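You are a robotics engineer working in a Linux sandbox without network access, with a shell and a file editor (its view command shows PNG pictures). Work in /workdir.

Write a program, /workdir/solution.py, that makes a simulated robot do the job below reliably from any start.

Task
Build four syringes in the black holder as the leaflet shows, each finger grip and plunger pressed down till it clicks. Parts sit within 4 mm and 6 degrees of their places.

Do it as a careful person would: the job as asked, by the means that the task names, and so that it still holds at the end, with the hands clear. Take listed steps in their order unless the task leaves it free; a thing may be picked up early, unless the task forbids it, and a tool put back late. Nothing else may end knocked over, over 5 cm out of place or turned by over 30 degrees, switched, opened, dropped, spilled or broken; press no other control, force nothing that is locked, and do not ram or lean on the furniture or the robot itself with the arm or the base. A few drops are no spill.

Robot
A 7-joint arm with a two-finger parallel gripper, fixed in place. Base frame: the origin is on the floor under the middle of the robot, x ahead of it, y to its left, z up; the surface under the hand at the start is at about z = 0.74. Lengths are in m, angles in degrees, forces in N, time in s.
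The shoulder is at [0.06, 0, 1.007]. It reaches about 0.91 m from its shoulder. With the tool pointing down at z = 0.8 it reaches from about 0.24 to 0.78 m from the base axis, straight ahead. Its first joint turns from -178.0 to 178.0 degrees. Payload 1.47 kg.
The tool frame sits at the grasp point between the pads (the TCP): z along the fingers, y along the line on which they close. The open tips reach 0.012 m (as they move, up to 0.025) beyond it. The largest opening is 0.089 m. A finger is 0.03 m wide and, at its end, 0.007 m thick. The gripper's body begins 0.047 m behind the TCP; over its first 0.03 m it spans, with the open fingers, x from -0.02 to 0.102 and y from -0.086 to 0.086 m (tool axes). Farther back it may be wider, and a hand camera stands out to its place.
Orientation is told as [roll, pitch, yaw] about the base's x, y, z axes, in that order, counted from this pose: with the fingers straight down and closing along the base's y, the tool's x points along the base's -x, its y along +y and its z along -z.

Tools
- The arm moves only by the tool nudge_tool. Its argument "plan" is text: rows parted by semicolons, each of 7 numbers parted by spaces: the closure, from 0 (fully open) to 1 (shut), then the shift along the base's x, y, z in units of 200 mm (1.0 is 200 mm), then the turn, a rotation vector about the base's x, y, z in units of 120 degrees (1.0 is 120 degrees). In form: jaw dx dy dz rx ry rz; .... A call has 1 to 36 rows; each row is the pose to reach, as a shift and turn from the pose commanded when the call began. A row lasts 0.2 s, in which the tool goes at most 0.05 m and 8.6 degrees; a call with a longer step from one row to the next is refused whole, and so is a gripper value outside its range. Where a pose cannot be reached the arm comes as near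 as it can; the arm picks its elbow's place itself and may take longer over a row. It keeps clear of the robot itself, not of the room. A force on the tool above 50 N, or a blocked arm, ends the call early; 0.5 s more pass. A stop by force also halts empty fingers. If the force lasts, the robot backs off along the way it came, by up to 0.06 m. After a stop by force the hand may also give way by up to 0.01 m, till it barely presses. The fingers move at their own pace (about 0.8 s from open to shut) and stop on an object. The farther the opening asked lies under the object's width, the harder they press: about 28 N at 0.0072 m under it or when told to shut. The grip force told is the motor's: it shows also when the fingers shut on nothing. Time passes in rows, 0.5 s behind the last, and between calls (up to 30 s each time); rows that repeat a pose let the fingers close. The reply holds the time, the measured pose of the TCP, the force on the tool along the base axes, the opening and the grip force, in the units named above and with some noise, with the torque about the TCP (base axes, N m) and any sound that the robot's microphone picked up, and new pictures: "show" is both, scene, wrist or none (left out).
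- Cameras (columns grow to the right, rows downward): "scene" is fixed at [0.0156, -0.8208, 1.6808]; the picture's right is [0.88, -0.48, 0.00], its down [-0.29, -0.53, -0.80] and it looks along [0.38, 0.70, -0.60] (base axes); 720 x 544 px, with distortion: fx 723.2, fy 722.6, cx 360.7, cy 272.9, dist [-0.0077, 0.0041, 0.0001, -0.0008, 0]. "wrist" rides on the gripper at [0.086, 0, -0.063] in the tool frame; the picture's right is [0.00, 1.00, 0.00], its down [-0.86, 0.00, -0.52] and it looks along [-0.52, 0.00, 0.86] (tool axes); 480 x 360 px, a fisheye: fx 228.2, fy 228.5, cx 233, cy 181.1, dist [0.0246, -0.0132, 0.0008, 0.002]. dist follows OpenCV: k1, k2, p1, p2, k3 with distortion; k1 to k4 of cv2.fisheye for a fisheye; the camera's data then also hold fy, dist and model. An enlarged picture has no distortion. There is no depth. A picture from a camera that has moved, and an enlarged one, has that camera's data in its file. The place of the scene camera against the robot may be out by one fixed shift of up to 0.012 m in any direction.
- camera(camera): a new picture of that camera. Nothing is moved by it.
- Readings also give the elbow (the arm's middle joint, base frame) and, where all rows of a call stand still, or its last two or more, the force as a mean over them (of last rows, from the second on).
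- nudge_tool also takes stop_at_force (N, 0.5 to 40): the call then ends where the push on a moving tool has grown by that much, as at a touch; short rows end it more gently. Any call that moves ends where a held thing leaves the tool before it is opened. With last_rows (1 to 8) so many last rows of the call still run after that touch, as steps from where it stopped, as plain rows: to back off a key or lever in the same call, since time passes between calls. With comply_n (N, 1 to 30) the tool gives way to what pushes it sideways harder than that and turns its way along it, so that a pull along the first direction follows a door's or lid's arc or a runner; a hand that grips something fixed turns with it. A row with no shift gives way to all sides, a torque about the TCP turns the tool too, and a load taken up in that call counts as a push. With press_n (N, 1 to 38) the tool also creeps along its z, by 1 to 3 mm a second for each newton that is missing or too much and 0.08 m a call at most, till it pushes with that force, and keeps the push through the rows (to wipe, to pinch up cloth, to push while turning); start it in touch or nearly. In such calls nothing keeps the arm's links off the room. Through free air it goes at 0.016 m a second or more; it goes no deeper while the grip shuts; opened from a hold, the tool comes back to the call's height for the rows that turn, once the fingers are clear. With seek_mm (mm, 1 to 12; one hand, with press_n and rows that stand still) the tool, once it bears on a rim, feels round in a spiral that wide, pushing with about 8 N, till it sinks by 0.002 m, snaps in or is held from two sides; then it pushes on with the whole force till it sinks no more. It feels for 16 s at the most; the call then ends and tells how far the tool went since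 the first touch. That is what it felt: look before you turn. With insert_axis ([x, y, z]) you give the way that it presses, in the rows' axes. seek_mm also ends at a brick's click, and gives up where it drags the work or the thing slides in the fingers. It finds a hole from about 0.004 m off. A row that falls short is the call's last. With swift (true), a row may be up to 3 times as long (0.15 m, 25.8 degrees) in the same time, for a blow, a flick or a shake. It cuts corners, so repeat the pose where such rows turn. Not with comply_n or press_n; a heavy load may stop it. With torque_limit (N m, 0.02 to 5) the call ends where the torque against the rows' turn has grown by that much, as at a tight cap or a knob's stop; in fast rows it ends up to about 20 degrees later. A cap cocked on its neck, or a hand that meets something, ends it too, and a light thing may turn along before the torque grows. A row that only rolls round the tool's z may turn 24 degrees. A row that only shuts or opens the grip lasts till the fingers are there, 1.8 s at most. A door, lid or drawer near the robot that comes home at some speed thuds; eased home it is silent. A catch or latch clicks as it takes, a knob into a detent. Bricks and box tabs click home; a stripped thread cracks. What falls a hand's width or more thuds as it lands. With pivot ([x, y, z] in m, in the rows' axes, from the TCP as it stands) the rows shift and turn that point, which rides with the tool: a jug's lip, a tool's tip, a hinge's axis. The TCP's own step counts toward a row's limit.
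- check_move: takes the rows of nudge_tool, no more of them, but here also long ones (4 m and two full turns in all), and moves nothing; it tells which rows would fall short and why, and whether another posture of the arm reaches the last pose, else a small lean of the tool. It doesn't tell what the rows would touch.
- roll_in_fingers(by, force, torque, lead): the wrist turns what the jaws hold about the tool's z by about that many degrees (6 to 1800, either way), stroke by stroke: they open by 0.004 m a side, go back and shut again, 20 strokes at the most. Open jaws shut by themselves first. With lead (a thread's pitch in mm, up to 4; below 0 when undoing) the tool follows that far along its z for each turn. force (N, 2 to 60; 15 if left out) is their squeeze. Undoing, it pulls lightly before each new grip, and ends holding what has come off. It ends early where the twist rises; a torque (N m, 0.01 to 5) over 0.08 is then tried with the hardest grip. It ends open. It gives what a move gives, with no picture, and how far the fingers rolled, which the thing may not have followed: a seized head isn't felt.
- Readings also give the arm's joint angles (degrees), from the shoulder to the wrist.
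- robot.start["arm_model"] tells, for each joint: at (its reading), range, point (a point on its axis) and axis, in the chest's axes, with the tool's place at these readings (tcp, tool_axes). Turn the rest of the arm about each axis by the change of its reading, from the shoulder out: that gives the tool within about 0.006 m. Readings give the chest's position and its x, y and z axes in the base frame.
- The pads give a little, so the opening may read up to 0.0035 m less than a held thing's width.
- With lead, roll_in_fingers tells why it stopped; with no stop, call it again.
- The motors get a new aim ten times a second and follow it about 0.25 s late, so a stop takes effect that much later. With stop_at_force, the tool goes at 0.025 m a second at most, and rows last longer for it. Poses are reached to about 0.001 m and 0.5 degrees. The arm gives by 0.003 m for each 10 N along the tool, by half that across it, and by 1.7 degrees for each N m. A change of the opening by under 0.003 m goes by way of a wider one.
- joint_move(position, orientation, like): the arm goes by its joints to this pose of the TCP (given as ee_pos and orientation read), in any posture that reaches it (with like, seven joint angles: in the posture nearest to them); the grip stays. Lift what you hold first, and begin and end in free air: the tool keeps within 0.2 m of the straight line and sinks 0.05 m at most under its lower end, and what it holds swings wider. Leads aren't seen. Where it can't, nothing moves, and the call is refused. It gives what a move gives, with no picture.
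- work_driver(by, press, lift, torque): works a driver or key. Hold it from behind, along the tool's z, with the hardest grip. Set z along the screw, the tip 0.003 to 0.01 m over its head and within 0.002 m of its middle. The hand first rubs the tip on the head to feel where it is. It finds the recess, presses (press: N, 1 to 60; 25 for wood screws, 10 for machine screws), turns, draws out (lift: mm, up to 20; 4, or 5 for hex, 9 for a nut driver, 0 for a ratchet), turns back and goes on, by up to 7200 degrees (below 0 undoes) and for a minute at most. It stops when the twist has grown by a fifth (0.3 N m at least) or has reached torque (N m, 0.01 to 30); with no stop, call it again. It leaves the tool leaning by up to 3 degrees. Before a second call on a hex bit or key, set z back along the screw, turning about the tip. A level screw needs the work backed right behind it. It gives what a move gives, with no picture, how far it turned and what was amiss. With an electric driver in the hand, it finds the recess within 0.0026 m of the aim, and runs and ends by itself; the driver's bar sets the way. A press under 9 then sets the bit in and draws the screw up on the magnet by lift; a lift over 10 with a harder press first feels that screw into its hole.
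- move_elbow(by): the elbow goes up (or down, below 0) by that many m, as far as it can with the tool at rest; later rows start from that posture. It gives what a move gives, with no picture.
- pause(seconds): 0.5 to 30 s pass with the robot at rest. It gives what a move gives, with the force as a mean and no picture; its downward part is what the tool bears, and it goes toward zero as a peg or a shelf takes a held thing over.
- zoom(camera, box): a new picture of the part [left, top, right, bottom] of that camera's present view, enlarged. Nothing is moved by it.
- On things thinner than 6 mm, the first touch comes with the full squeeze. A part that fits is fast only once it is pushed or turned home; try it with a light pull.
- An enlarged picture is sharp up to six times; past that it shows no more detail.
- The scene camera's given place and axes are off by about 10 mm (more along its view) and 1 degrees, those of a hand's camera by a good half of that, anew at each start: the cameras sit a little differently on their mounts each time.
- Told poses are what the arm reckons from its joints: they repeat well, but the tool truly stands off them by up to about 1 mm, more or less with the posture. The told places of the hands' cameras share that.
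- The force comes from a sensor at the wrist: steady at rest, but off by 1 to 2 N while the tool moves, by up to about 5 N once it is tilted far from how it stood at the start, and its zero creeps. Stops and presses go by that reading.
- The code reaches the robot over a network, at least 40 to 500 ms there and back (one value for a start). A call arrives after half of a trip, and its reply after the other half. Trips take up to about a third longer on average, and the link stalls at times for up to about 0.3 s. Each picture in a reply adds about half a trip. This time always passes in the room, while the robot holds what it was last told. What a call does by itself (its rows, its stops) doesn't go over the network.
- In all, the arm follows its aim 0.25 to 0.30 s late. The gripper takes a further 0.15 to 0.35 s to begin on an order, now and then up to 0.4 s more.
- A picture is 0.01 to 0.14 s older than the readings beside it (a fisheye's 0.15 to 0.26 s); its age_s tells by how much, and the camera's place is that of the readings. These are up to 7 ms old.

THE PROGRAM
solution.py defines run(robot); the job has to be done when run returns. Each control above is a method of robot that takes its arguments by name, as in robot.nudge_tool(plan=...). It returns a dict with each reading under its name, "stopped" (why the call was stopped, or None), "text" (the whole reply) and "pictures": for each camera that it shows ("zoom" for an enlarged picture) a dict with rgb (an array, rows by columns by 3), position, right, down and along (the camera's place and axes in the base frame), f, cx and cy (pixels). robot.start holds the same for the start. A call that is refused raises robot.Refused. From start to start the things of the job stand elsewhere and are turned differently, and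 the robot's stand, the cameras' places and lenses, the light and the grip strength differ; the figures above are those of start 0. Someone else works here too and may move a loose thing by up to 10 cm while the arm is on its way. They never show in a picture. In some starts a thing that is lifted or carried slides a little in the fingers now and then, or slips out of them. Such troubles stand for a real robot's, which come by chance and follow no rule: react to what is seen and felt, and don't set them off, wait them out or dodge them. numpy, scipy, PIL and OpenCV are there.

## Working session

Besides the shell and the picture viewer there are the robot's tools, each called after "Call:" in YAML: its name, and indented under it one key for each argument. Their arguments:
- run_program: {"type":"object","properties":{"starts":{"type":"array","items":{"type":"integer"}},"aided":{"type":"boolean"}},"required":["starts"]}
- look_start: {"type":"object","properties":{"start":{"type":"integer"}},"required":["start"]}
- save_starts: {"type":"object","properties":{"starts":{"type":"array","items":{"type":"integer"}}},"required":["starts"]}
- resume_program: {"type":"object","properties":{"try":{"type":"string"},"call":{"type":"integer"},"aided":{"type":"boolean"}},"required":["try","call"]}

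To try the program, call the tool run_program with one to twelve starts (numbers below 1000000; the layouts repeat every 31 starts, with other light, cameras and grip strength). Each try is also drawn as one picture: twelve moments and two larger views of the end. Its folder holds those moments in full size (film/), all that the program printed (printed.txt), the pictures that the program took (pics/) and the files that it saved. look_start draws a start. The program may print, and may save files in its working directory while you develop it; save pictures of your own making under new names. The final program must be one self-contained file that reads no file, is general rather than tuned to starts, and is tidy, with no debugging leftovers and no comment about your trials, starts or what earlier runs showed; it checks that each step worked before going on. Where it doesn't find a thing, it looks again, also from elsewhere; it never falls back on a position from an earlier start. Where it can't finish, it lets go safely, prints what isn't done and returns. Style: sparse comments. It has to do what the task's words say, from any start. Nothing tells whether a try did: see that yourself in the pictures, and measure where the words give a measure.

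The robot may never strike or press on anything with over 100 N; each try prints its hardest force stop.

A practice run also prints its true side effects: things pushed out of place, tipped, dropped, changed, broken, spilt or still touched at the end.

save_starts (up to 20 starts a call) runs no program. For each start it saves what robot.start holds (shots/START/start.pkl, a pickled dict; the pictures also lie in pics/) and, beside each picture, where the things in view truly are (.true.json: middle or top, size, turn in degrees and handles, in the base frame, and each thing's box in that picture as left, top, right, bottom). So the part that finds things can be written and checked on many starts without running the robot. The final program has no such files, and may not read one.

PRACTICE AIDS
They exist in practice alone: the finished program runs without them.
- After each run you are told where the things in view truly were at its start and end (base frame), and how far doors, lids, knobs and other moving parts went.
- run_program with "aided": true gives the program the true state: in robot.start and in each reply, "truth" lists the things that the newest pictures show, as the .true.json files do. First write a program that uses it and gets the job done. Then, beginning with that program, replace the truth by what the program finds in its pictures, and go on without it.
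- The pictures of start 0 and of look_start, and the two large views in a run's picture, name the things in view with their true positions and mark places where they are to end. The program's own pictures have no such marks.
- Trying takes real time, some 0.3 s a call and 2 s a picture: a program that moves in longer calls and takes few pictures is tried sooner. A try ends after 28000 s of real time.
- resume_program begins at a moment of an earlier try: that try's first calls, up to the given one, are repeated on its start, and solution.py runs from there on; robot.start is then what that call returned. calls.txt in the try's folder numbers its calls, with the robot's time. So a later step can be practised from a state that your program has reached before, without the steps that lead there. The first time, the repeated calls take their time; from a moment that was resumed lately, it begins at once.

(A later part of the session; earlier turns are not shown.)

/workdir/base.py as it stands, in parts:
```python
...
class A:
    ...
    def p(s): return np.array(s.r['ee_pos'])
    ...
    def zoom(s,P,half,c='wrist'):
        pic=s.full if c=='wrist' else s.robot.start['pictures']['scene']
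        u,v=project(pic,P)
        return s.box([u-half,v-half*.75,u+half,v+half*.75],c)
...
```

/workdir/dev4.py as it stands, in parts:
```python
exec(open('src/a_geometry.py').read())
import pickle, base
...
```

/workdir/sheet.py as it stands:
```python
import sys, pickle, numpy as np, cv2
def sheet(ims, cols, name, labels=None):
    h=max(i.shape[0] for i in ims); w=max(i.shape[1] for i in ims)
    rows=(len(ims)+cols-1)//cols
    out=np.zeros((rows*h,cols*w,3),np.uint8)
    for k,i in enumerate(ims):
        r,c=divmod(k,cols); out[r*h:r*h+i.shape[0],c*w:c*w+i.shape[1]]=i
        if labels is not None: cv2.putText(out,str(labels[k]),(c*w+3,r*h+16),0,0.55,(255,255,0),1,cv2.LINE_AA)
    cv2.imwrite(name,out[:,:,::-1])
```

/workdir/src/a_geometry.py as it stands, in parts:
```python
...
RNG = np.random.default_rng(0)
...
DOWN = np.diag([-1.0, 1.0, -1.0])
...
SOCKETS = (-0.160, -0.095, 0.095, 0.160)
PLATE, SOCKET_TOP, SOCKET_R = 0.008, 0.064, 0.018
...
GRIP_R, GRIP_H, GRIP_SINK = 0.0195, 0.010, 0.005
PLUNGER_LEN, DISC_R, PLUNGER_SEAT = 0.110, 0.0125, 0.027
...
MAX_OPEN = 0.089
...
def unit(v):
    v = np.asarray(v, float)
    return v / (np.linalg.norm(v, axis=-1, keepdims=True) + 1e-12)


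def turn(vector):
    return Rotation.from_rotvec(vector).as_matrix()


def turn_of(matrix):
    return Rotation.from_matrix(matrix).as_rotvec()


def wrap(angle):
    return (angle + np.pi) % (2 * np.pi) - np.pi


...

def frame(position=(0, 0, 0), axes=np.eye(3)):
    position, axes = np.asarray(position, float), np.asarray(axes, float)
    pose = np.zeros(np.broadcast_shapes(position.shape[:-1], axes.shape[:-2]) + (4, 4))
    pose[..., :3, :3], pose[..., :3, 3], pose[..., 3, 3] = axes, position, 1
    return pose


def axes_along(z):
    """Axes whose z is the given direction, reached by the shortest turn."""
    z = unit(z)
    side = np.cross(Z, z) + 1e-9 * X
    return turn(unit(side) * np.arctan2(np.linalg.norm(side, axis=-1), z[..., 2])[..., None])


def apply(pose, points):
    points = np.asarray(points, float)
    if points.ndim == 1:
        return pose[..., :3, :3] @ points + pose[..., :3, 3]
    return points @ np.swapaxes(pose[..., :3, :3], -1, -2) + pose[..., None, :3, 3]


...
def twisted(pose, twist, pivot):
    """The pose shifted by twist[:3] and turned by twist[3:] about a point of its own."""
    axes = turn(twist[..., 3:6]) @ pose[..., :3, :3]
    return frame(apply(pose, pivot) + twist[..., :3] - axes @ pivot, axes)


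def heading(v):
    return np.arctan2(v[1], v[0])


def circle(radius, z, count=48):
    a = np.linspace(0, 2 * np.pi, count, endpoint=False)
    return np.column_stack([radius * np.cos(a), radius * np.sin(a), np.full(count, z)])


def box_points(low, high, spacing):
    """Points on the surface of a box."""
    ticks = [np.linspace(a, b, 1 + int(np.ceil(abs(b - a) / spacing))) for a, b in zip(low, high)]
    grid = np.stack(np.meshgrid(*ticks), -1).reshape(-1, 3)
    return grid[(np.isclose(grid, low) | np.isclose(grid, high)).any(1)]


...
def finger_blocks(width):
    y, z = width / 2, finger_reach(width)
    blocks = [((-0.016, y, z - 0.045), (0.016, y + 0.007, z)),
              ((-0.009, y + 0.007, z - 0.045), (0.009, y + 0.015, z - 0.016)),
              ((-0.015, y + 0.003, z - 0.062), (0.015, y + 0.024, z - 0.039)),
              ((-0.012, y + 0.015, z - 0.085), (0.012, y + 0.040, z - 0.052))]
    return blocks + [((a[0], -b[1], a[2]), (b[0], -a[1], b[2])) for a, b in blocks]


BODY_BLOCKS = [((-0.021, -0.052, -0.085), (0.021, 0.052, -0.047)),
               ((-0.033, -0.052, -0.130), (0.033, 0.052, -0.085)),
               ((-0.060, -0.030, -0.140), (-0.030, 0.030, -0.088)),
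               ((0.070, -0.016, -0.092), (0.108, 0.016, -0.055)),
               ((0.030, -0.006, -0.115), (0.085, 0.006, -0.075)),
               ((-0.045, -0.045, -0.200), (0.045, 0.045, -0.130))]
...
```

View /workdir/v/a.png

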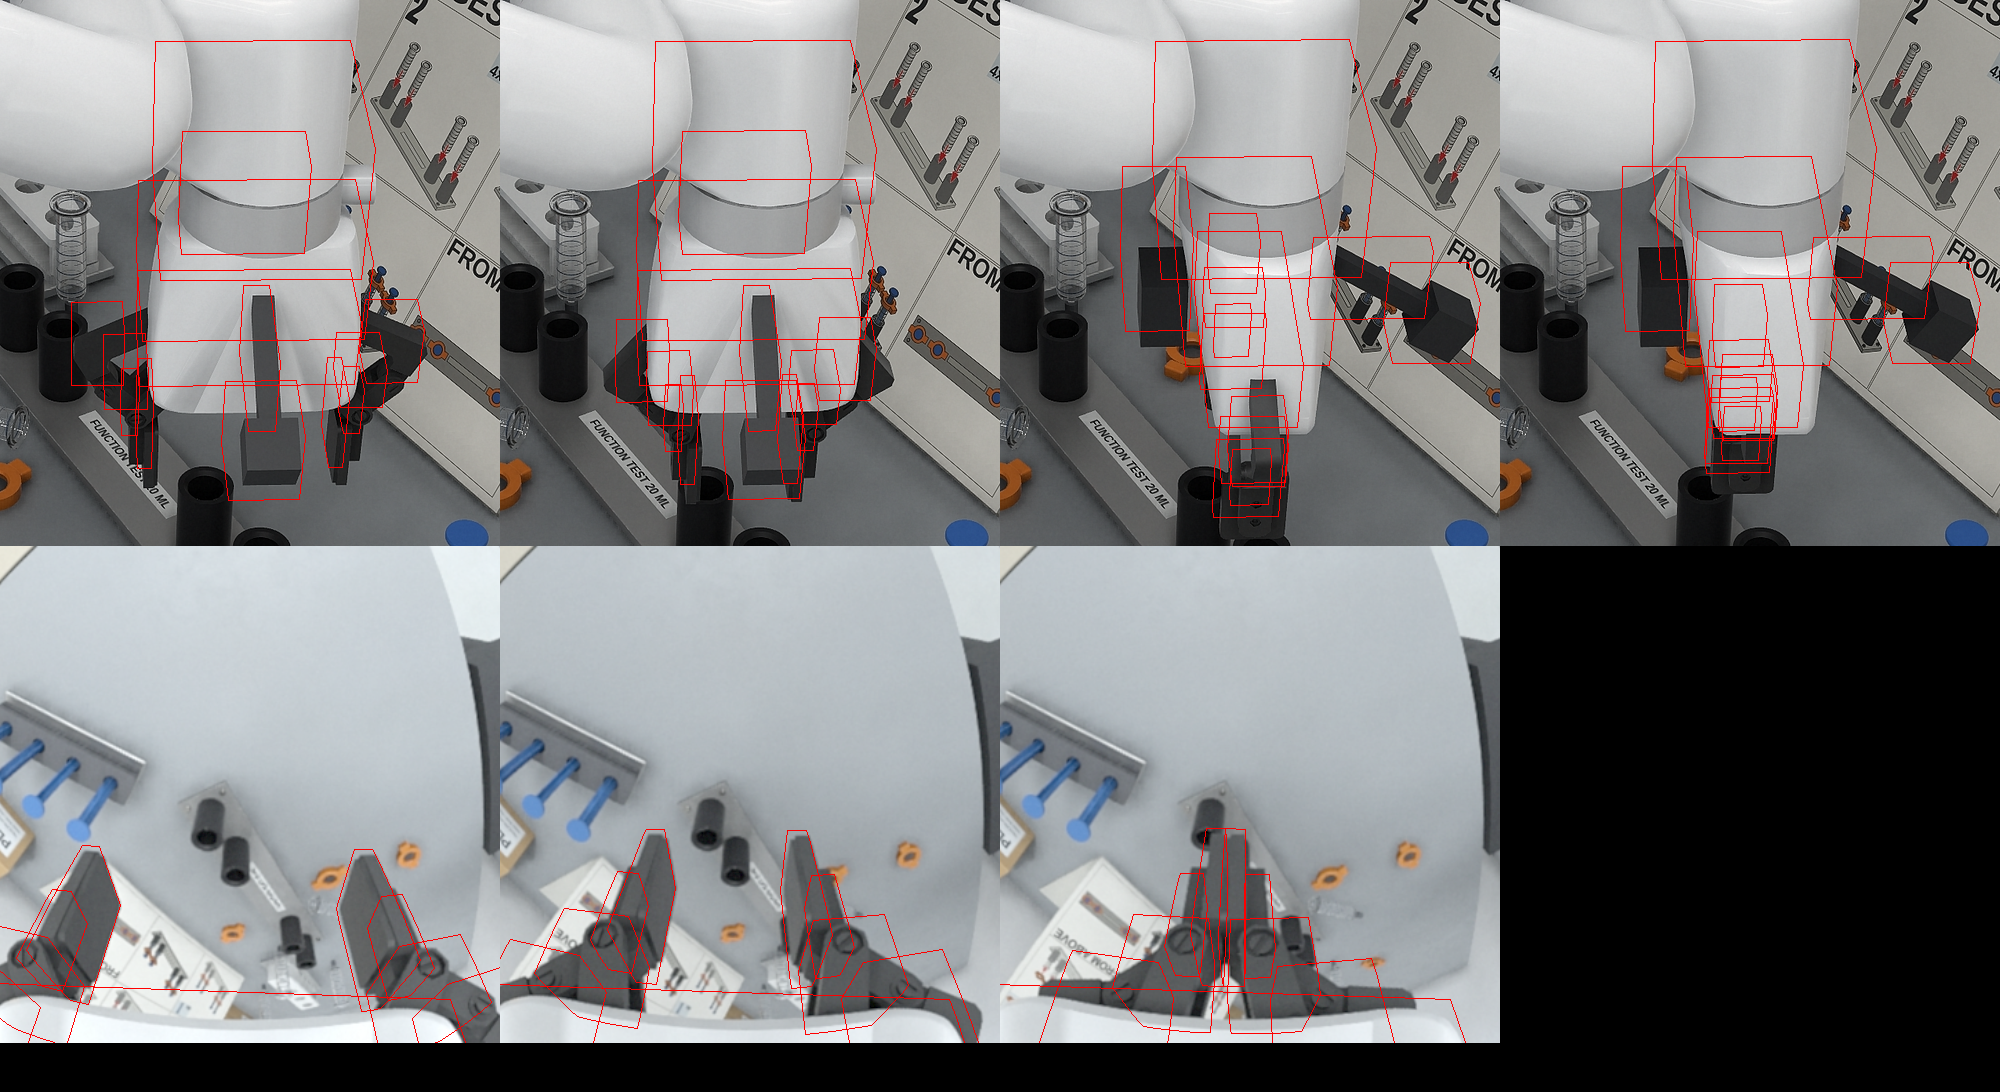

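```bash
cd /workdir; python3 - <<'EOF'
s=open('src/a_geometry.py').read()
s=s.replace("(0.012, y + 0.040, z - 0.052)","(0.012, y + 0.046, z - 0.052)").replace("((0.070, -0.016, -0.092), (0.108, 0.016, -0.055))","((0.070, -0.016, -0.092), (0.105, 0.016, -0.047))").replace("((-0.021, -0.052, -0.085), (0.021, 0.052, -0.047))","((-0.023, -0.052, -0.085), (0.023, 0.052, -0.047))")
open('src/a_geometry.py','w').write(s)
EOF
cat > src/b_view.py <<'EOF'


# ---------------------------------------------------------------- pictures

class View:
    """A picture of the hand camera. `mount` is its error: shift, turn and focal scale."""

    def __init__(self, picture, mount, tool, width):
        self.picture, self.mount, self.tool, self.width = picture, mount, tool, width
        self.rgb = np.asarray(picture["rgb"], np.float32)
        self.told_axes = np.column_stack([picture[k] for k in ("right", "down", "along")])
        self.focal = np.array([picture["f"], picture.get("fy", picture["f"])], float)
        self.centre = np.array([picture["cx"], picture["cy"]], float)
        self.dist = picture["dist"] if picture.get("model") == "fisheye" else None
        self.maps = {}

    @property
    def eye(self):
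        return self.picture["position"] + self.told_axes @ self.mount[:3]

    @property
    def axes(self):
        return self.told_axes @ cv2.Rodrigues(self.mount[3:6].copy())[0]

    def bent(self, angle):
        return angle * np.polyval([*self.dist[3::-1], 1], angle * angle)

    def pixel_of(self, d):
        if self.dist is None:
            plane = d[..., :2] / np.maximum(d[..., 2:], 1e-3)
        else:
            r = np.hypot(d[..., :1], d[..., 1:2]) + 1e-9
            plane = d[..., :2] / r * self.bent(np.minimum(np.arctan2(r, d[..., 2:]), 1.5))
        return plane * self.focal * (1 + self.mount[6]) + self.centre

    def direction_of(self, pixels):
        plane = (pixels - self.centre) / (self.focal * (1 + self.mount[6]))
        if self.dist is None:
            return unit(np.concatenate([plane, np.ones_like(plane[..., :1])], -1))
        r = np.linalg.norm(plane, axis=-1, keepdims=True) + 1e-9
        angle = r * r / self.bent(r)
        return np.concatenate([plane / r * np.sin(angle), np.cos(angle)], -1)

    def project(self, points):
        return self.pixel_of((points - self.eye) @ self.axes)

    def rays(self, pixels):
        return self.direction_of(pixels) @ self.axes.T

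    def on_level(self, pixels, z):
        rays = self.rays(pixels)
        return self.eye + rays * ((z - self.eye[2]) / np.minimum(rays[..., 2], -0.05))[..., None]

    def read(self, name, pixels):
        if name not in self.maps:
            self.maps[name] = getattr(self, "map_" + name)().astype(np.float32)
        image = self.maps[name]
        flat = np.clip(pixels, -9, 9999).astype(np.float32).reshape(-1, 2)
        padded = np.resize(flat, (len(flat) // 1000 + 1, 1000, 2))
        values = cv2.remap(image, padded, None, cv2.INTER_LINEAR)
        return values.reshape((-1,) + image.shape[2:])[:len(flat)].reshape(pixels.shape[:-1] + image.shape[2:])

    def whole(self, name):
        self.read(name, np.zeros((1, 2)))
        return self.maps[name]

    def map_open(self):
        """1 where the picture shows the room, 0 on the hand and outside the lens's circle."""
        seen = np.array(self.picture.get("filled", np.ones(self.rgb.shape[:2])), np.uint8)
        if self.dist is not None:
            rows, columns = np.indices(seen.shape)
            seen[np.hypot(columns - self.centre[0], rows - self.centre[1]) > 1.07 * self.focal[0]] = 0
        for low, high in finger_blocks(self.width) + BODY_BLOCKS[:1]:
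            pixels = self.project(apply(self.tool, box_points(np.array(low) - 4e-4, np.array(high) + 4e-4, 0.01)))
            cv2.fillConvexPoly(seen, cv2.convexHull(np.clip(pixels, -2e4, 2e4).astype(np.int32)), 0)
        return cv2.erode(seen, np.ones((5, 5)), borderValue=0)

    def map_even(self):
        """Colours relative to the picture's usual grey."""
        pixels = self.rgb[self.whole("open") > 0][::7]
        top = pixels.max(1, initial=0)
        grey = pixels[(pixels.min(1, initial=255) > 0.68 * top) & (top > 50) & (top < 250)]
        return self.rgb / (np.median(grey, 0) if len(grey) > 100 else 128)

    def map_warmth(self):
        even = cv2.GaussianBlur(self.whole("even"), (0, 0), 0.6)
        return (even[..., 0] - even[..., 2]) / (even[..., 0] + even[..., 2] + 0.15)

    def map_orange(self):
        return np.clip(self.whole("warmth") / 0.5, 0, 1)

    def map_brown(self):
        return np.clip((self.whole("warmth") - 0.08) / 0.2, 0, 1)

    def map_blue(self):
        return np.clip(-self.whole("warmth") / 0.4, 0, 1)

    def map_dark(self):
        return np.clip(1 - cv2.GaussianBlur(self.whole("even").max(2), (0, 0), 0.6), -0.1, 1)

    def map_pale(self):
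        return np.log(cv2.GaussianBlur(self.whole("even").min(2), (0, 0), 0.7) + 0.1)


def stitched(whole, tiles, scale):
    """The enlarged tiles of one fisheye view, joined to a sharper fisheye view."""
    corners = np.array([[0, 0], [1, 0], [0, 1], [1, 1], [0.5, 0], [0.5, 1], [0, 0.5], [1, 0.5]])
    reach = np.vstack([whole.pixel_of(t.direction_of(corners * t.rgb.shape[1::-1])) for t in tiles])
    low, high = np.maximum(reach.min(0), 0), np.minimum(reach.max(0), whole.rgb.shape[1::-1])
    columns, rows = np.meshgrid(*[np.arange(a, b, 1 / scale) for a, b in zip(low, high)])
    rays = whole.rays(np.stack([columns, rows], -1))
    total, weight = np.zeros(rays.shape), np.zeros(rays.shape[:2])
    for tile in tiles:
        pixels = tile.pixel_of(rays @ tile.axes).astype(np.float32)
        inside = np.clip(np.minimum(pixels - 1, np.array(tile.rgb.shape[1::-1]) - 2 - pixels).min(2), 0, 20)
        total += cv2.remap(tile.rgb, pixels, None, cv2.INTER_CUBIC) * inside[..., None]
        weight += inside
    (f, fy), (cx, cy) = whole.focal * scale, (whole.centre - low) * scale
    picture = dict(whole.picture, rgb=np.clip(total / np.maximum(weight, 1e-6)[..., None], 0, 255),
                   f=f, fy=fy, cx=cx, cy=cy, filled=weight > 0)
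    return View(picture, whole.mount, whole.tool, whole.width)


# ---------------------------------------------------------------- searching by score

def climb(score, pose, spread, pivot, rounds=12, count=200, shrink=0.75):
    """Random search round a pose, in shrinking steps."""
    spread, best = np.array(spread, float), score(pose[None])[0]
    for _ in range(rounds):
        twists = RNG.normal(size=(count, 6)) * spread * RNG.uniform(0.2, 1, (count, 1))
        trials = twisted(pose, twists, pivot)
        values = score(trials)
        mean = twisted(pose, twists[np.argsort(-values)[:count // 20]].mean(0), pivot)
        for trial, value in ((trials[values.argmax()], values.max()), (mean, score(mean[None])[0])):
            if value > best:
                pose, best = trial, value
        spread *= shrink
    return pose, best


def search(score, seeds, spread, pivot, apart, starts, least):
    """Climbs from the best seeds; gives (pose, score) of the distinct finds, best first."""
    if not len(seeds):
        return []
    values = np.concatenate([score(seeds[i:i + 4000]) for i in range(0, len(seeds), 4000)])
    places, finds = apply(seeds, pivot), []
    for _ in range(starts):
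        i = values.argmax()
        if not np.isfinite(values[i]):
            break
        finds.append(climb(score, seeds[i], spread, pivot))
        values[np.linalg.norm(places - places[i], axis=1) < apart / 2] = -np.inf
    kept = []
    for pose, value in sorted(finds, key=lambda find: -find[1]):
        if value > least and all(np.linalg.norm(apply(pose, pivot) - apply(p, pivot)) > apart for p, _ in kept):
            kept.append((pose, value))
    return kept


def contrast(views, signal, inner, outer):
    """Scores poses by how much more of a signal their inner probes show than their outer ones."""
    probes = np.vstack([inner, outer])

    def score(poses):
        points = apply(poses, probes)
        total = weight = 0
        for view in views:
            pixels = view.project(points)
            values, seen = view.read(signal, pixels), view.read("open", pixels) > 0.99
            seen = seen[:, :len(inner)] & seen[:, len(inner):]
            total = total + (seen * np.clip(values[:, :len(inner)] - values[:, len(inner):], -0.6, 0.6)).sum(1)
            weight = weight + seen.sum(1)
        return total / (weight + 0.3 * len(inner))
    return score


def spots(views, signal, least, z, count):
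    """Random places on a level where the views show a signal."""
    places = [np.zeros((0, 3))]
    for view in views:
        rows, columns = np.nonzero((view.whole(signal) > least) & (view.whole("open") > 0))
        places.append(view.on_level(np.column_stack([columns, rows]).astype(float), z))
    places = np.vstack(places)
    places = places[(np.hypot(places[:, 0], places[:, 1]) < 1.25) & (places[:, 0] > 0.1)]
    return places[RNG.integers(len(places), size=count)] if len(places) else places


def flat_seeds(places, anchors):
    """Level poses, turned at random, with one of their anchors on each place."""
    axes = turn(RNG.uniform(-np.pi, np.pi, (len(places), 1)) * Z)
    anchors = np.asarray(anchors, float)[RNG.integers(len(anchors), size=len(places))]
    return frame(places - (axes @ anchors[..., None])[..., 0], axes)


# ---------------------------------------------------------------- fitting outlines

def rounded_box(low, high, radius):
    ways = unit([w for w in itertools.product((-1, 0, 1), repeat=3) if any(w)])
    corners = box_points(np.array(low) + radius, np.array(high) - radius, 1)
    return (corners[:, None] + radius * ways).reshape(-1, 3)


def cylinder(radius, low, high):
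    return np.vstack([circle(radius, low), circle(radius, high)])


HOLDER_SHAPE = [(cylinder(SOCKET_R, PLATE, SOCKET_TOP) + y * Y, "dark") for y in SOCKETS]
GRIP_SHAPE = [(cylinder(GRIP_R, 0, GRIP_H), "orange")] + [
    (rounded_box((0.0185, -0.0078, 0), (0.029, 0.0078, GRIP_H), 0.0015) * (side, 1, 1), "orange") for side in (1, -1)]
PLUNGER_SHAPE = [(cylinder(DISC_R, PLUNGER_LEN - 0.003, PLUNGER_LEN), "blue"),
                 (cylinder(0.0068, 0.014, PLUNGER_LEN - 0.003), "blue"),
                 (cylinder(0.0088, 0.002, 0.011), "dark")]


def trace(view, shape, pose, reach):
    """Finds the picture's edges within `reach` metres of a shape's outline.

    Gives the outline's own points, their normals, the edge pixels and which were found.
    """
    scale = view.focal[0] / np.linalg.norm(apply(pose, shape[0][0].mean(0)) - view.eye)
    pixels = [view.project(apply(pose, points)) for points, _ in shape]
    hulls = [cv2.convexHull(p.astype(np.float32), returnPoints=False)[:, 0] for p in pixels]
    steps = np.arange(-1, 1.001, 0.5 / max(3, round(reach * scale))) * max(3, round(reach * scale))
    traced = []
    for k, ((points, signal), hull) in enumerate(zip(shape, hulls)):
        loop = np.append(hull, hull[0])
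        along = np.append(0, np.cumsum(np.linalg.norm(np.diff(pixels[k][loop], axis=0), axis=1)))
        at = np.interp(np.linspace(0, along[-1], int(np.clip(along[-1] / 5, 12, 150)), endpoint=False),
                       along, np.arange(len(loop)))
        first, share = at.astype(int), (at % 1)[:, None]
        own = points[loop[first]] * (1 - share) + points[loop[first + 1]] * share
        normal = unit(pixels[k][loop[first + 1]] - pixels[k][loop[first]]) @ [[0, -1], [1, 0]]
        middle = view.project(apply(pose, own))
        free = view.read("open", middle - 3 * normal) > 0.99
        for other in set(range(len(shape))) - {k}:
            outline = pixels[other][hulls[other]].astype(np.float32)
            free &= np.array([cv2.pointPolygonTest(outline, tuple(p), True) < -3 for p in middle])
        line = middle[:, None] + steps[:, None] * normal[:, None]
        values = view.read(signal, line)
        fall = (values[:, :-4] - values[:, 4:]) * (view.read("open", line[:, :-4]) > 0.99)
        best = (fall * (1 - 0.3 * np.abs(steps[2:-2]) / steps[-1]))[:, 1:-1].argmax(1) + 1
        a, b, c = (fall[np.arange(len(best)), best + d] for d in (-1, 0, 1))
        offset = steps[best + 2] + 0.25 * np.clip((c - a) / np.maximum(2 * b - a - c, 1e-6), -1, 1)
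        traced.append([v[free] for v in (own, normal, middle + offset[:, None] * normal, b > 0.07)])
    return [np.concatenate(column) for column in zip(*traced)]


def fit_outline(views, shape, pose, spread, reaches=(0.006, 0.003, 0.0015, 0.001), mount_spread=None):
    """Fits a pose, and if asked the camera's mount, to the edges in the views.

    `spread` is how far each may be from the guess. Gives the pose and the share of its outline that fits.
    """
    pivot, mount = np.vstack([points for points, _ in shape]).mean(0), views[0].mount
    spread = np.concatenate([spread, [] if mount_spread is None else mount_spread])
    x = np.concatenate([np.zeros(6), mount])[:len(spread)]

    def misfits(x, traces):
        mount[:len(x) - 6] = x[6:]
        moved, parts = twisted(pose, x, pivot), []
        for view, (own, normal, edge, _) in zip(views, traces):
            points = apply(moved, own)
            size = np.linalg.norm(points - view.eye, axis=1) / view.focal[0]
            parts.append(((view.project(points) - edge) * normal).sum(1) * size)
        return np.concatenate(parts)

    for reach in np.repeat(reaches, 2):
        traces = [trace(view, shape, twisted(pose, x, pivot), reach) for view in views]
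        found = np.concatenate([t[3] for t in traces])
        for _ in range(3):
            errors = misfits(x, traces)
            slopes = np.column_stack([(misfits(x + 1e-5 * e, traces) - errors) / 1e-5 for e in np.eye(len(x))])
            weights = found / (1 + (4 * errors / reach) ** 2) ** 2 / 0.001 ** 2
            x = x - np.linalg.solve(slopes.T * weights @ slopes + np.diag(spread ** -2),
                                    slopes.T * weights @ errors + x / spread ** 2)
    good = found & (np.abs(misfits(x, traces)) < 0.0007)
    return twisted(pose, x, pivot), good.sum() / max(len(good), 40)
EOF
cat > src/d_arm.py <<'EOF'


# ---------------------------------------------------------------- the arm

def upright(yaw, tilt=0.0):
    """Tool axes: fingers down, the camera looking towards `yaw`; tilt raises the camera's side."""
    return turn(yaw * Z) @ turn(tilt * Y) @ DOWN


def lean_and_yaw(axes):
    lean = axes_along(-axes[:, 2])
    return turn_of(lean), heading((lean.T @ axes @ DOWN)[:, 0])


class Kinematics:
    def __init__(self, start):
        model, chest = start["arm_model"], frame(start["chest position"], np.transpose(start["chest axes"]))
        self.rest, self.limits = np.radians(model["at"]), np.radians(model["range"])
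        self.points, self.axes = apply(chest, model["point"]), unit(model["axis"]) @ chest[:3, :3].T
        self.tool = chest @ frame(model["tcp"], Rotation.from_matrix(np.transpose(model["tool_axes"])).as_matrix())
        self.shoulder = self.points[1]

    def forward(self, joints):
        links, chain = frame(self.points, turn(self.axes * (joints - self.rest)[:, None])) @ frame(-self.points), [frame()]
        for link in links:
            chain.append(chain[-1] @ link)
        before = np.array(chain[:-1])
        axes = (before[:, :3, :3] @ self.axes[..., None])[..., 0]
        points = (before[:, :3, :3] @ self.points[..., None])[..., 0] + before[:, :3, 3]
        return chain[-1] @ self.tool, points, axes

    def bearing(self, pose):
        return heading(pose[:3, 3] - self.shoulder)

    def roll(self, pose):
        """About what the last joint reads at this pose, up to whole turns."""
        return wrap(self.bearing(pose) - lean_and_yaw(pose[:3, :3])[1] - np.pi)

    def solve(self, pose, joints=None):
        """Joint angles for a pose with the elbow up, or None."""
        if joints is None:
            joints = np.array([self.bearing(pose), 0.3, 0, 1.5, 0, 1.2, np.clip(self.roll(pose), -2.8, 2.8)])
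        low, high = self.limits[:, 0] + 0.12, self.limits[:, 1] - 0.12
        low[3] = 0.45
        for _ in range(40):
            tool, points, axes = self.forward(joints)
            error = np.append(pose[:3, 3] - tool[:3, 3], 0.3 * turn_of(pose[:3, :3] @ tool[:3, :3].T))
            if np.abs(error).max() < 5e-4:
                return joints
            slopes = np.vstack([np.cross(axes, tool[:3, 3] - points).T, 0.3 * axes.T])
            for _ in range(2):
                step = slopes.T @ np.linalg.solve(slopes @ slopes.T + 1e-4 * np.eye(6), error)
                slopes = slopes * ~(((joints <= low) & (step < 0)) | ((joints >= high) & (step > 0)))
            joints = np.clip(joints + step * min(1, 0.4 / np.abs(step).max(initial=1e-9)), low, high)
        return None


class Arm:
    def __init__(self, robot):
        self.robot, self.kinematics = robot, Kinematics(robot.start)
        self.reading, self.lens = robot.start, robot.start["pictures"]["wrist"]
        self.aim, self.opening = self.pose, min(robot.start["width"], MAX_OPEN)
        self.mount = np.zeros(7)
        self.lens_pose = np.linalg.inv(self.pose) @ frame(self.lens["position"], self.view(self.lens).told_axes)
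        self.sounds = []

    @property
    def pose(self):
        turned = Rotation.from_euler("xyz", self.reading["orientation"], degrees=True).as_matrix()
        return frame(self.reading["ee_pos"], turned @ DOWN)

    @property
    def joints(self):
        return np.radians(self.reading["joint angles"])

    @property
    def width(self):
        return self.reading["width"]

    @property
    def force(self):
        return np.array(self.reading.get("mean force", self.reading["wrist_force"]))

    def note(self, reply):
        self.reading = reply
        if reply.get("heard"):
            self.sounds.append(str(reply["heard"]))

    def plan(self, poses):
        rows = np.column_stack([np.full(len(poses), np.clip(1 - self.opening / MAX_OPEN, 0, 1)),
                                (poses[:, :3, 3] - self.aim[:3, 3]) / 0.2,
                                np.degrees(turn_of(poses[:, :3, :3] @ self.aim[:3, :3].T)) / 120])
        return ";".join(" ".join(f"{value:.5f}" for value in row) for row in rows)

    def follow(self, corners, step=0.04, **options):
        """Moves through the poses; gives the reason if it was stopped on the way."""
        poses = [self.aim]
        for goal in corners:
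            start = poses[-1]
            twist = np.append(goal[:3, 3] - start[:3, 3], turn_of(goal[:3, :3] @ start[:3, :3].T))
            count = int(max(np.linalg.norm(twist[:3]) / step, np.linalg.norm(twist[3:]) / 0.14)) + 1
            poses += [twisted(start, twist * (i + 1) / count, np.zeros(3)) for i in range(count)]
        poses = np.array(poses[1:] + poses[-1:])
        while len(poses):
            swing = np.linalg.norm(turn_of(poses[:36, :3, :3] @ self.aim[:3, :3].T), axis=1)
            count = np.argmax(np.append(swing > 2.9, True))
            rows, poses = poses[:count], poses[count:]
            self.note(self.robot.nudge_tool(plan=self.plan(rows), **options))
            off = np.linalg.norm(self.pose[:3, 3] - rows[-1, :3, 3])
            if self.reading["stopped"] or (off > 0.004 and np.linalg.norm(self.force) < 3):
                self.aim = self.pose
                return self.reading["stopped"] or "fell short"
            self.aim = rows[-1]
        return None

    def set_opening(self, width):
        if abs(width - self.opening) > 1e-4:
            self.opening = width
            self.note(self.robot.nudge_tool(plan=self.plan(np.array([self.aim] * 3))))

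    def rest(self):
        self.note(self.robot.pause(seconds=0.5))

    def swing_to(self, pose, joints):
        angles = Rotation.from_matrix(pose[:3, :3] @ DOWN).as_euler("xyz", degrees=True)
        try:
            self.note(self.robot.joint_move(position=pose[:3, 3].tolist(), orientation=angles.tolist(),
                                            like=np.degrees(joints).tolist()))
        except self.robot.Refused:
            return False
        arrived = not self.reading["stopped"] and np.linalg.norm(self.pose[:3, 3] - pose[:3, 3]) < 0.004
        self.aim = pose if arrived else self.pose
        return arrived

    def view(self, picture):
        return View(picture, self.mount, self.pose, self.width)

    def picture(self):
        return self.view(self.robot.camera(camera="wrist")["pictures"]["wrist"])

    def blank(self):
        """The present view without taking a picture, to aim an enlarged one."""
        pose = self.pose @ self.lens_pose
        return self.view(dict(self.lens, position=pose[:3, 3], right=pose[:3, 0], down=pose[:3, 1], along=pose[:3, 2]))

    def enlarge(self, middle, half):
        size = np.array(self.lens["rgb"].shape[1::-1])
        half = min(half, size[1] / 2)
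        middle = np.clip(middle, half, size - half)
        box = np.round([*(middle - half), *(middle + half)]).astype(int).tolist()
        return self.view(self.robot.zoom(camera="wrist", box=box)["pictures"]["zoom"])

    def close_up(self, points, border=0.008):
        view = self.blank()
        pixels = view.project(points)
        extra = border * view.focal[0] / np.linalg.norm(points.mean(0) - view.eye)
        return self.enlarge((pixels.min(0) + pixels.max(0)) / 2, max(40, np.ptp(pixels, axis=0).max() / 2 + extra))

    def panorama(self, points, tile=96):
        """The plain picture, and a sharp one of the part of it that holds the points."""
        whole = self.picture()
        pixels = whole.project(points)
        pixels = pixels[whole.read("open", pixels) > 0.99]
        if not len(pixels):
            return whole, whole
        low, span = pixels.min(0), np.ptp(pixels, axis=0) + 1
        counts = np.ceil(span / tile)
        low = low - (counts * tile - span) / 2
        cells = np.unique((pixels - low) // tile, axis=0)
        return whole, stitched(whole, [self.enlarge(low + (cell + 0.5) * tile, tile / 2 + 2) for cell in cells], 4.5)
EOF
cat > src/c_find.py <<'EOF'


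# ---------------------------------------------------------------- finding things

FLAT = np.array([0.008, 0.008, 0, 0, 0, 0.08])
STEADY = np.array([0.01, 0.01, 0.003, 0.01, 0.01, 0.1])


def find_holder(views, table):
    """The holder's pose with x away from the robot, or None."""
    inner = np.repeat([(0, y, z) for y in SOCKETS for z in (0.03, 0.05)], 3, axis=0)
    outer = inner + [step for y in SOCKETS for _ in range(2)
                     for step in ((0.04, 0, -0.02), (-0.04, 0, -0.02), (0, -0.6 * y, -0.02) if abs(y) < 0.1
                                  else (0, 0.25 * y, -0.02))]
    seeds = flat_seeds(spots(views, "dark", 0.5, table + 0.04, 40000), [(0, y, 0.04) for y in SOCKETS])
    finds = search(contrast(views, "dark", inner, outer), seeds, FLAT * (1, 1, 1, 1, 1, 0.5), np.zeros(3), 0.03, 6, 0.25)
    if not finds:
        return None
    pose = finds[0][0]
    return pose if pose[:2, 0] @ pose[:2, 3] > 0 else pose @ frame(axes=turn(np.pi * Z))
EOF
cat > devtail.py <<'EOF'


# ---- dev logging
import pickle as _pickle, time as _time
class _Rec:
    def __init__(s, robot):
        s._r = robot; s.start = robot.start; s.Refused = robot.Refused; s.log = [('start', {}, robot.start)]
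    def __getattr__(s, name):
        def call(**kw):
            try: r = getattr(s._r, name)(**kw)
            except s.Refused as e:
                print('REFUSED', name, e); s.log.append((name, kw, 'refused: %s' % e)); raise
            s.log.append((name, kw, r))
            if r.get('stopped') or r.get('heard'): print('   [%d t=%s] %s: %s | heard %s' % (len(s.log) - 1, r.get('clock'), name, str(r.get('stopped'))[:150], r.get('heard')))
            return r
        return call
_run = run
def run(robot):
    rec = _Rec(robot); t = _time.time()
    try: _run(rec)
    finally:
        print('real', round(_time.time() - t), 'cpu', round(_time.process_time()), 'calls', len(rec.log), 'pics', sum(1 for l in rec.log if not isinstance(l[2], str) and l[2].get('pictures')))
        _pickle.dump(rec.log, open('log.pkl', 'wb'))
EOF
cat > lib.py <<'EOF'
import glob, pickle, json, sys, time
for _f in sorted(glob.glob('/workdir/src/[a-e]_*.py')): exec(compile(open(_f).read(), _f, 'exec'))
from sheet import sheet
def rpose(r): return frame(r['ee_pos'], Rotation.from_euler('xyz', r['orientation'], degrees=True).as_matrix() @ DOWN)
def truth(n):
    d={}
    for c in ('scene','wrist'):
        for t in json.load(open(f'/workdir/shots/{n}/pics/000_{c}.true.json'))['things']: d[(t['name'],tuple(t['centre']))]=t
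    return list(d.values())
EOF
python3 - <<'EOF'
from lib import *
ims=[]
for n in range(16):
    s=pickle.load(open(f'shots/{n}/start.pkl','rb')); v=View(s['pictures']['wrist'],np.zeros(7),rpose(s),s['width'])
    t=time.time(); H=find_holder([v],.74); im=v.rgb.astype('u1').copy(); im[v.whole('open')==0]//=2
    if H is not None:
        for u in v.project(apply(H,[(0,y,.04) for y in SOCKETS])): cv2.circle(im,tuple(u.astype(int)),5,(255,0,0),2)
    print(n,None if H is None else (H[:2,3].round(3),round(np.degrees(heading(H[:,0])),1)),round(time.time()-t,1)); ims.append(cv2.resize(im,None,fx=.7,fy=.7))
sheet(ims,4,'v/a.png',range(16))
EOF
```

```text
0 (array([0.545, 0.041]), np.float64(-1.8)) 0.3
1 (array([0.586, 0.048]), np.float64(8.1)) 0.3
2 (array([0.64 , 0.072]), np.float64(4.6)) 0.4
3 (array([0.539, 0.064]), np.float64(-6.3)) 0.3
4 (array([0.539, 0.159]), np.float64(1.9)) 0.3
5 (array([0.547, 0.059]), np.float64(-1.8)) 0.3
6 (array([0.522, 0.076]), np.float64(-2.9)) 0.3
7 (array([0.557, 0.167]), np.float64(2.0)) 0.3
8 (array([0.541, 0.065]), np.float64(0.2)) 0.3
9 (array([0.542, 0.066]), np.float64(-3.4)) 0.3
10 (array([0.613, 0.046]), np.float64(2.1)) 0.3
11 (array([0.552, 0.01 ]), np.float64(-3.2)) 0.3
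12 (array([0.543, 0.122]), np.float64(4.8)) 0.3
13 (array([0.537, 0.125]), np.float64(3.9)) 0.3
14 (array([ 0.59 , -0.204]), np.float64(-39.0)) 0.3
15 (array([0.613, 0.126]), np.float64(-1.5)) 0.3
```

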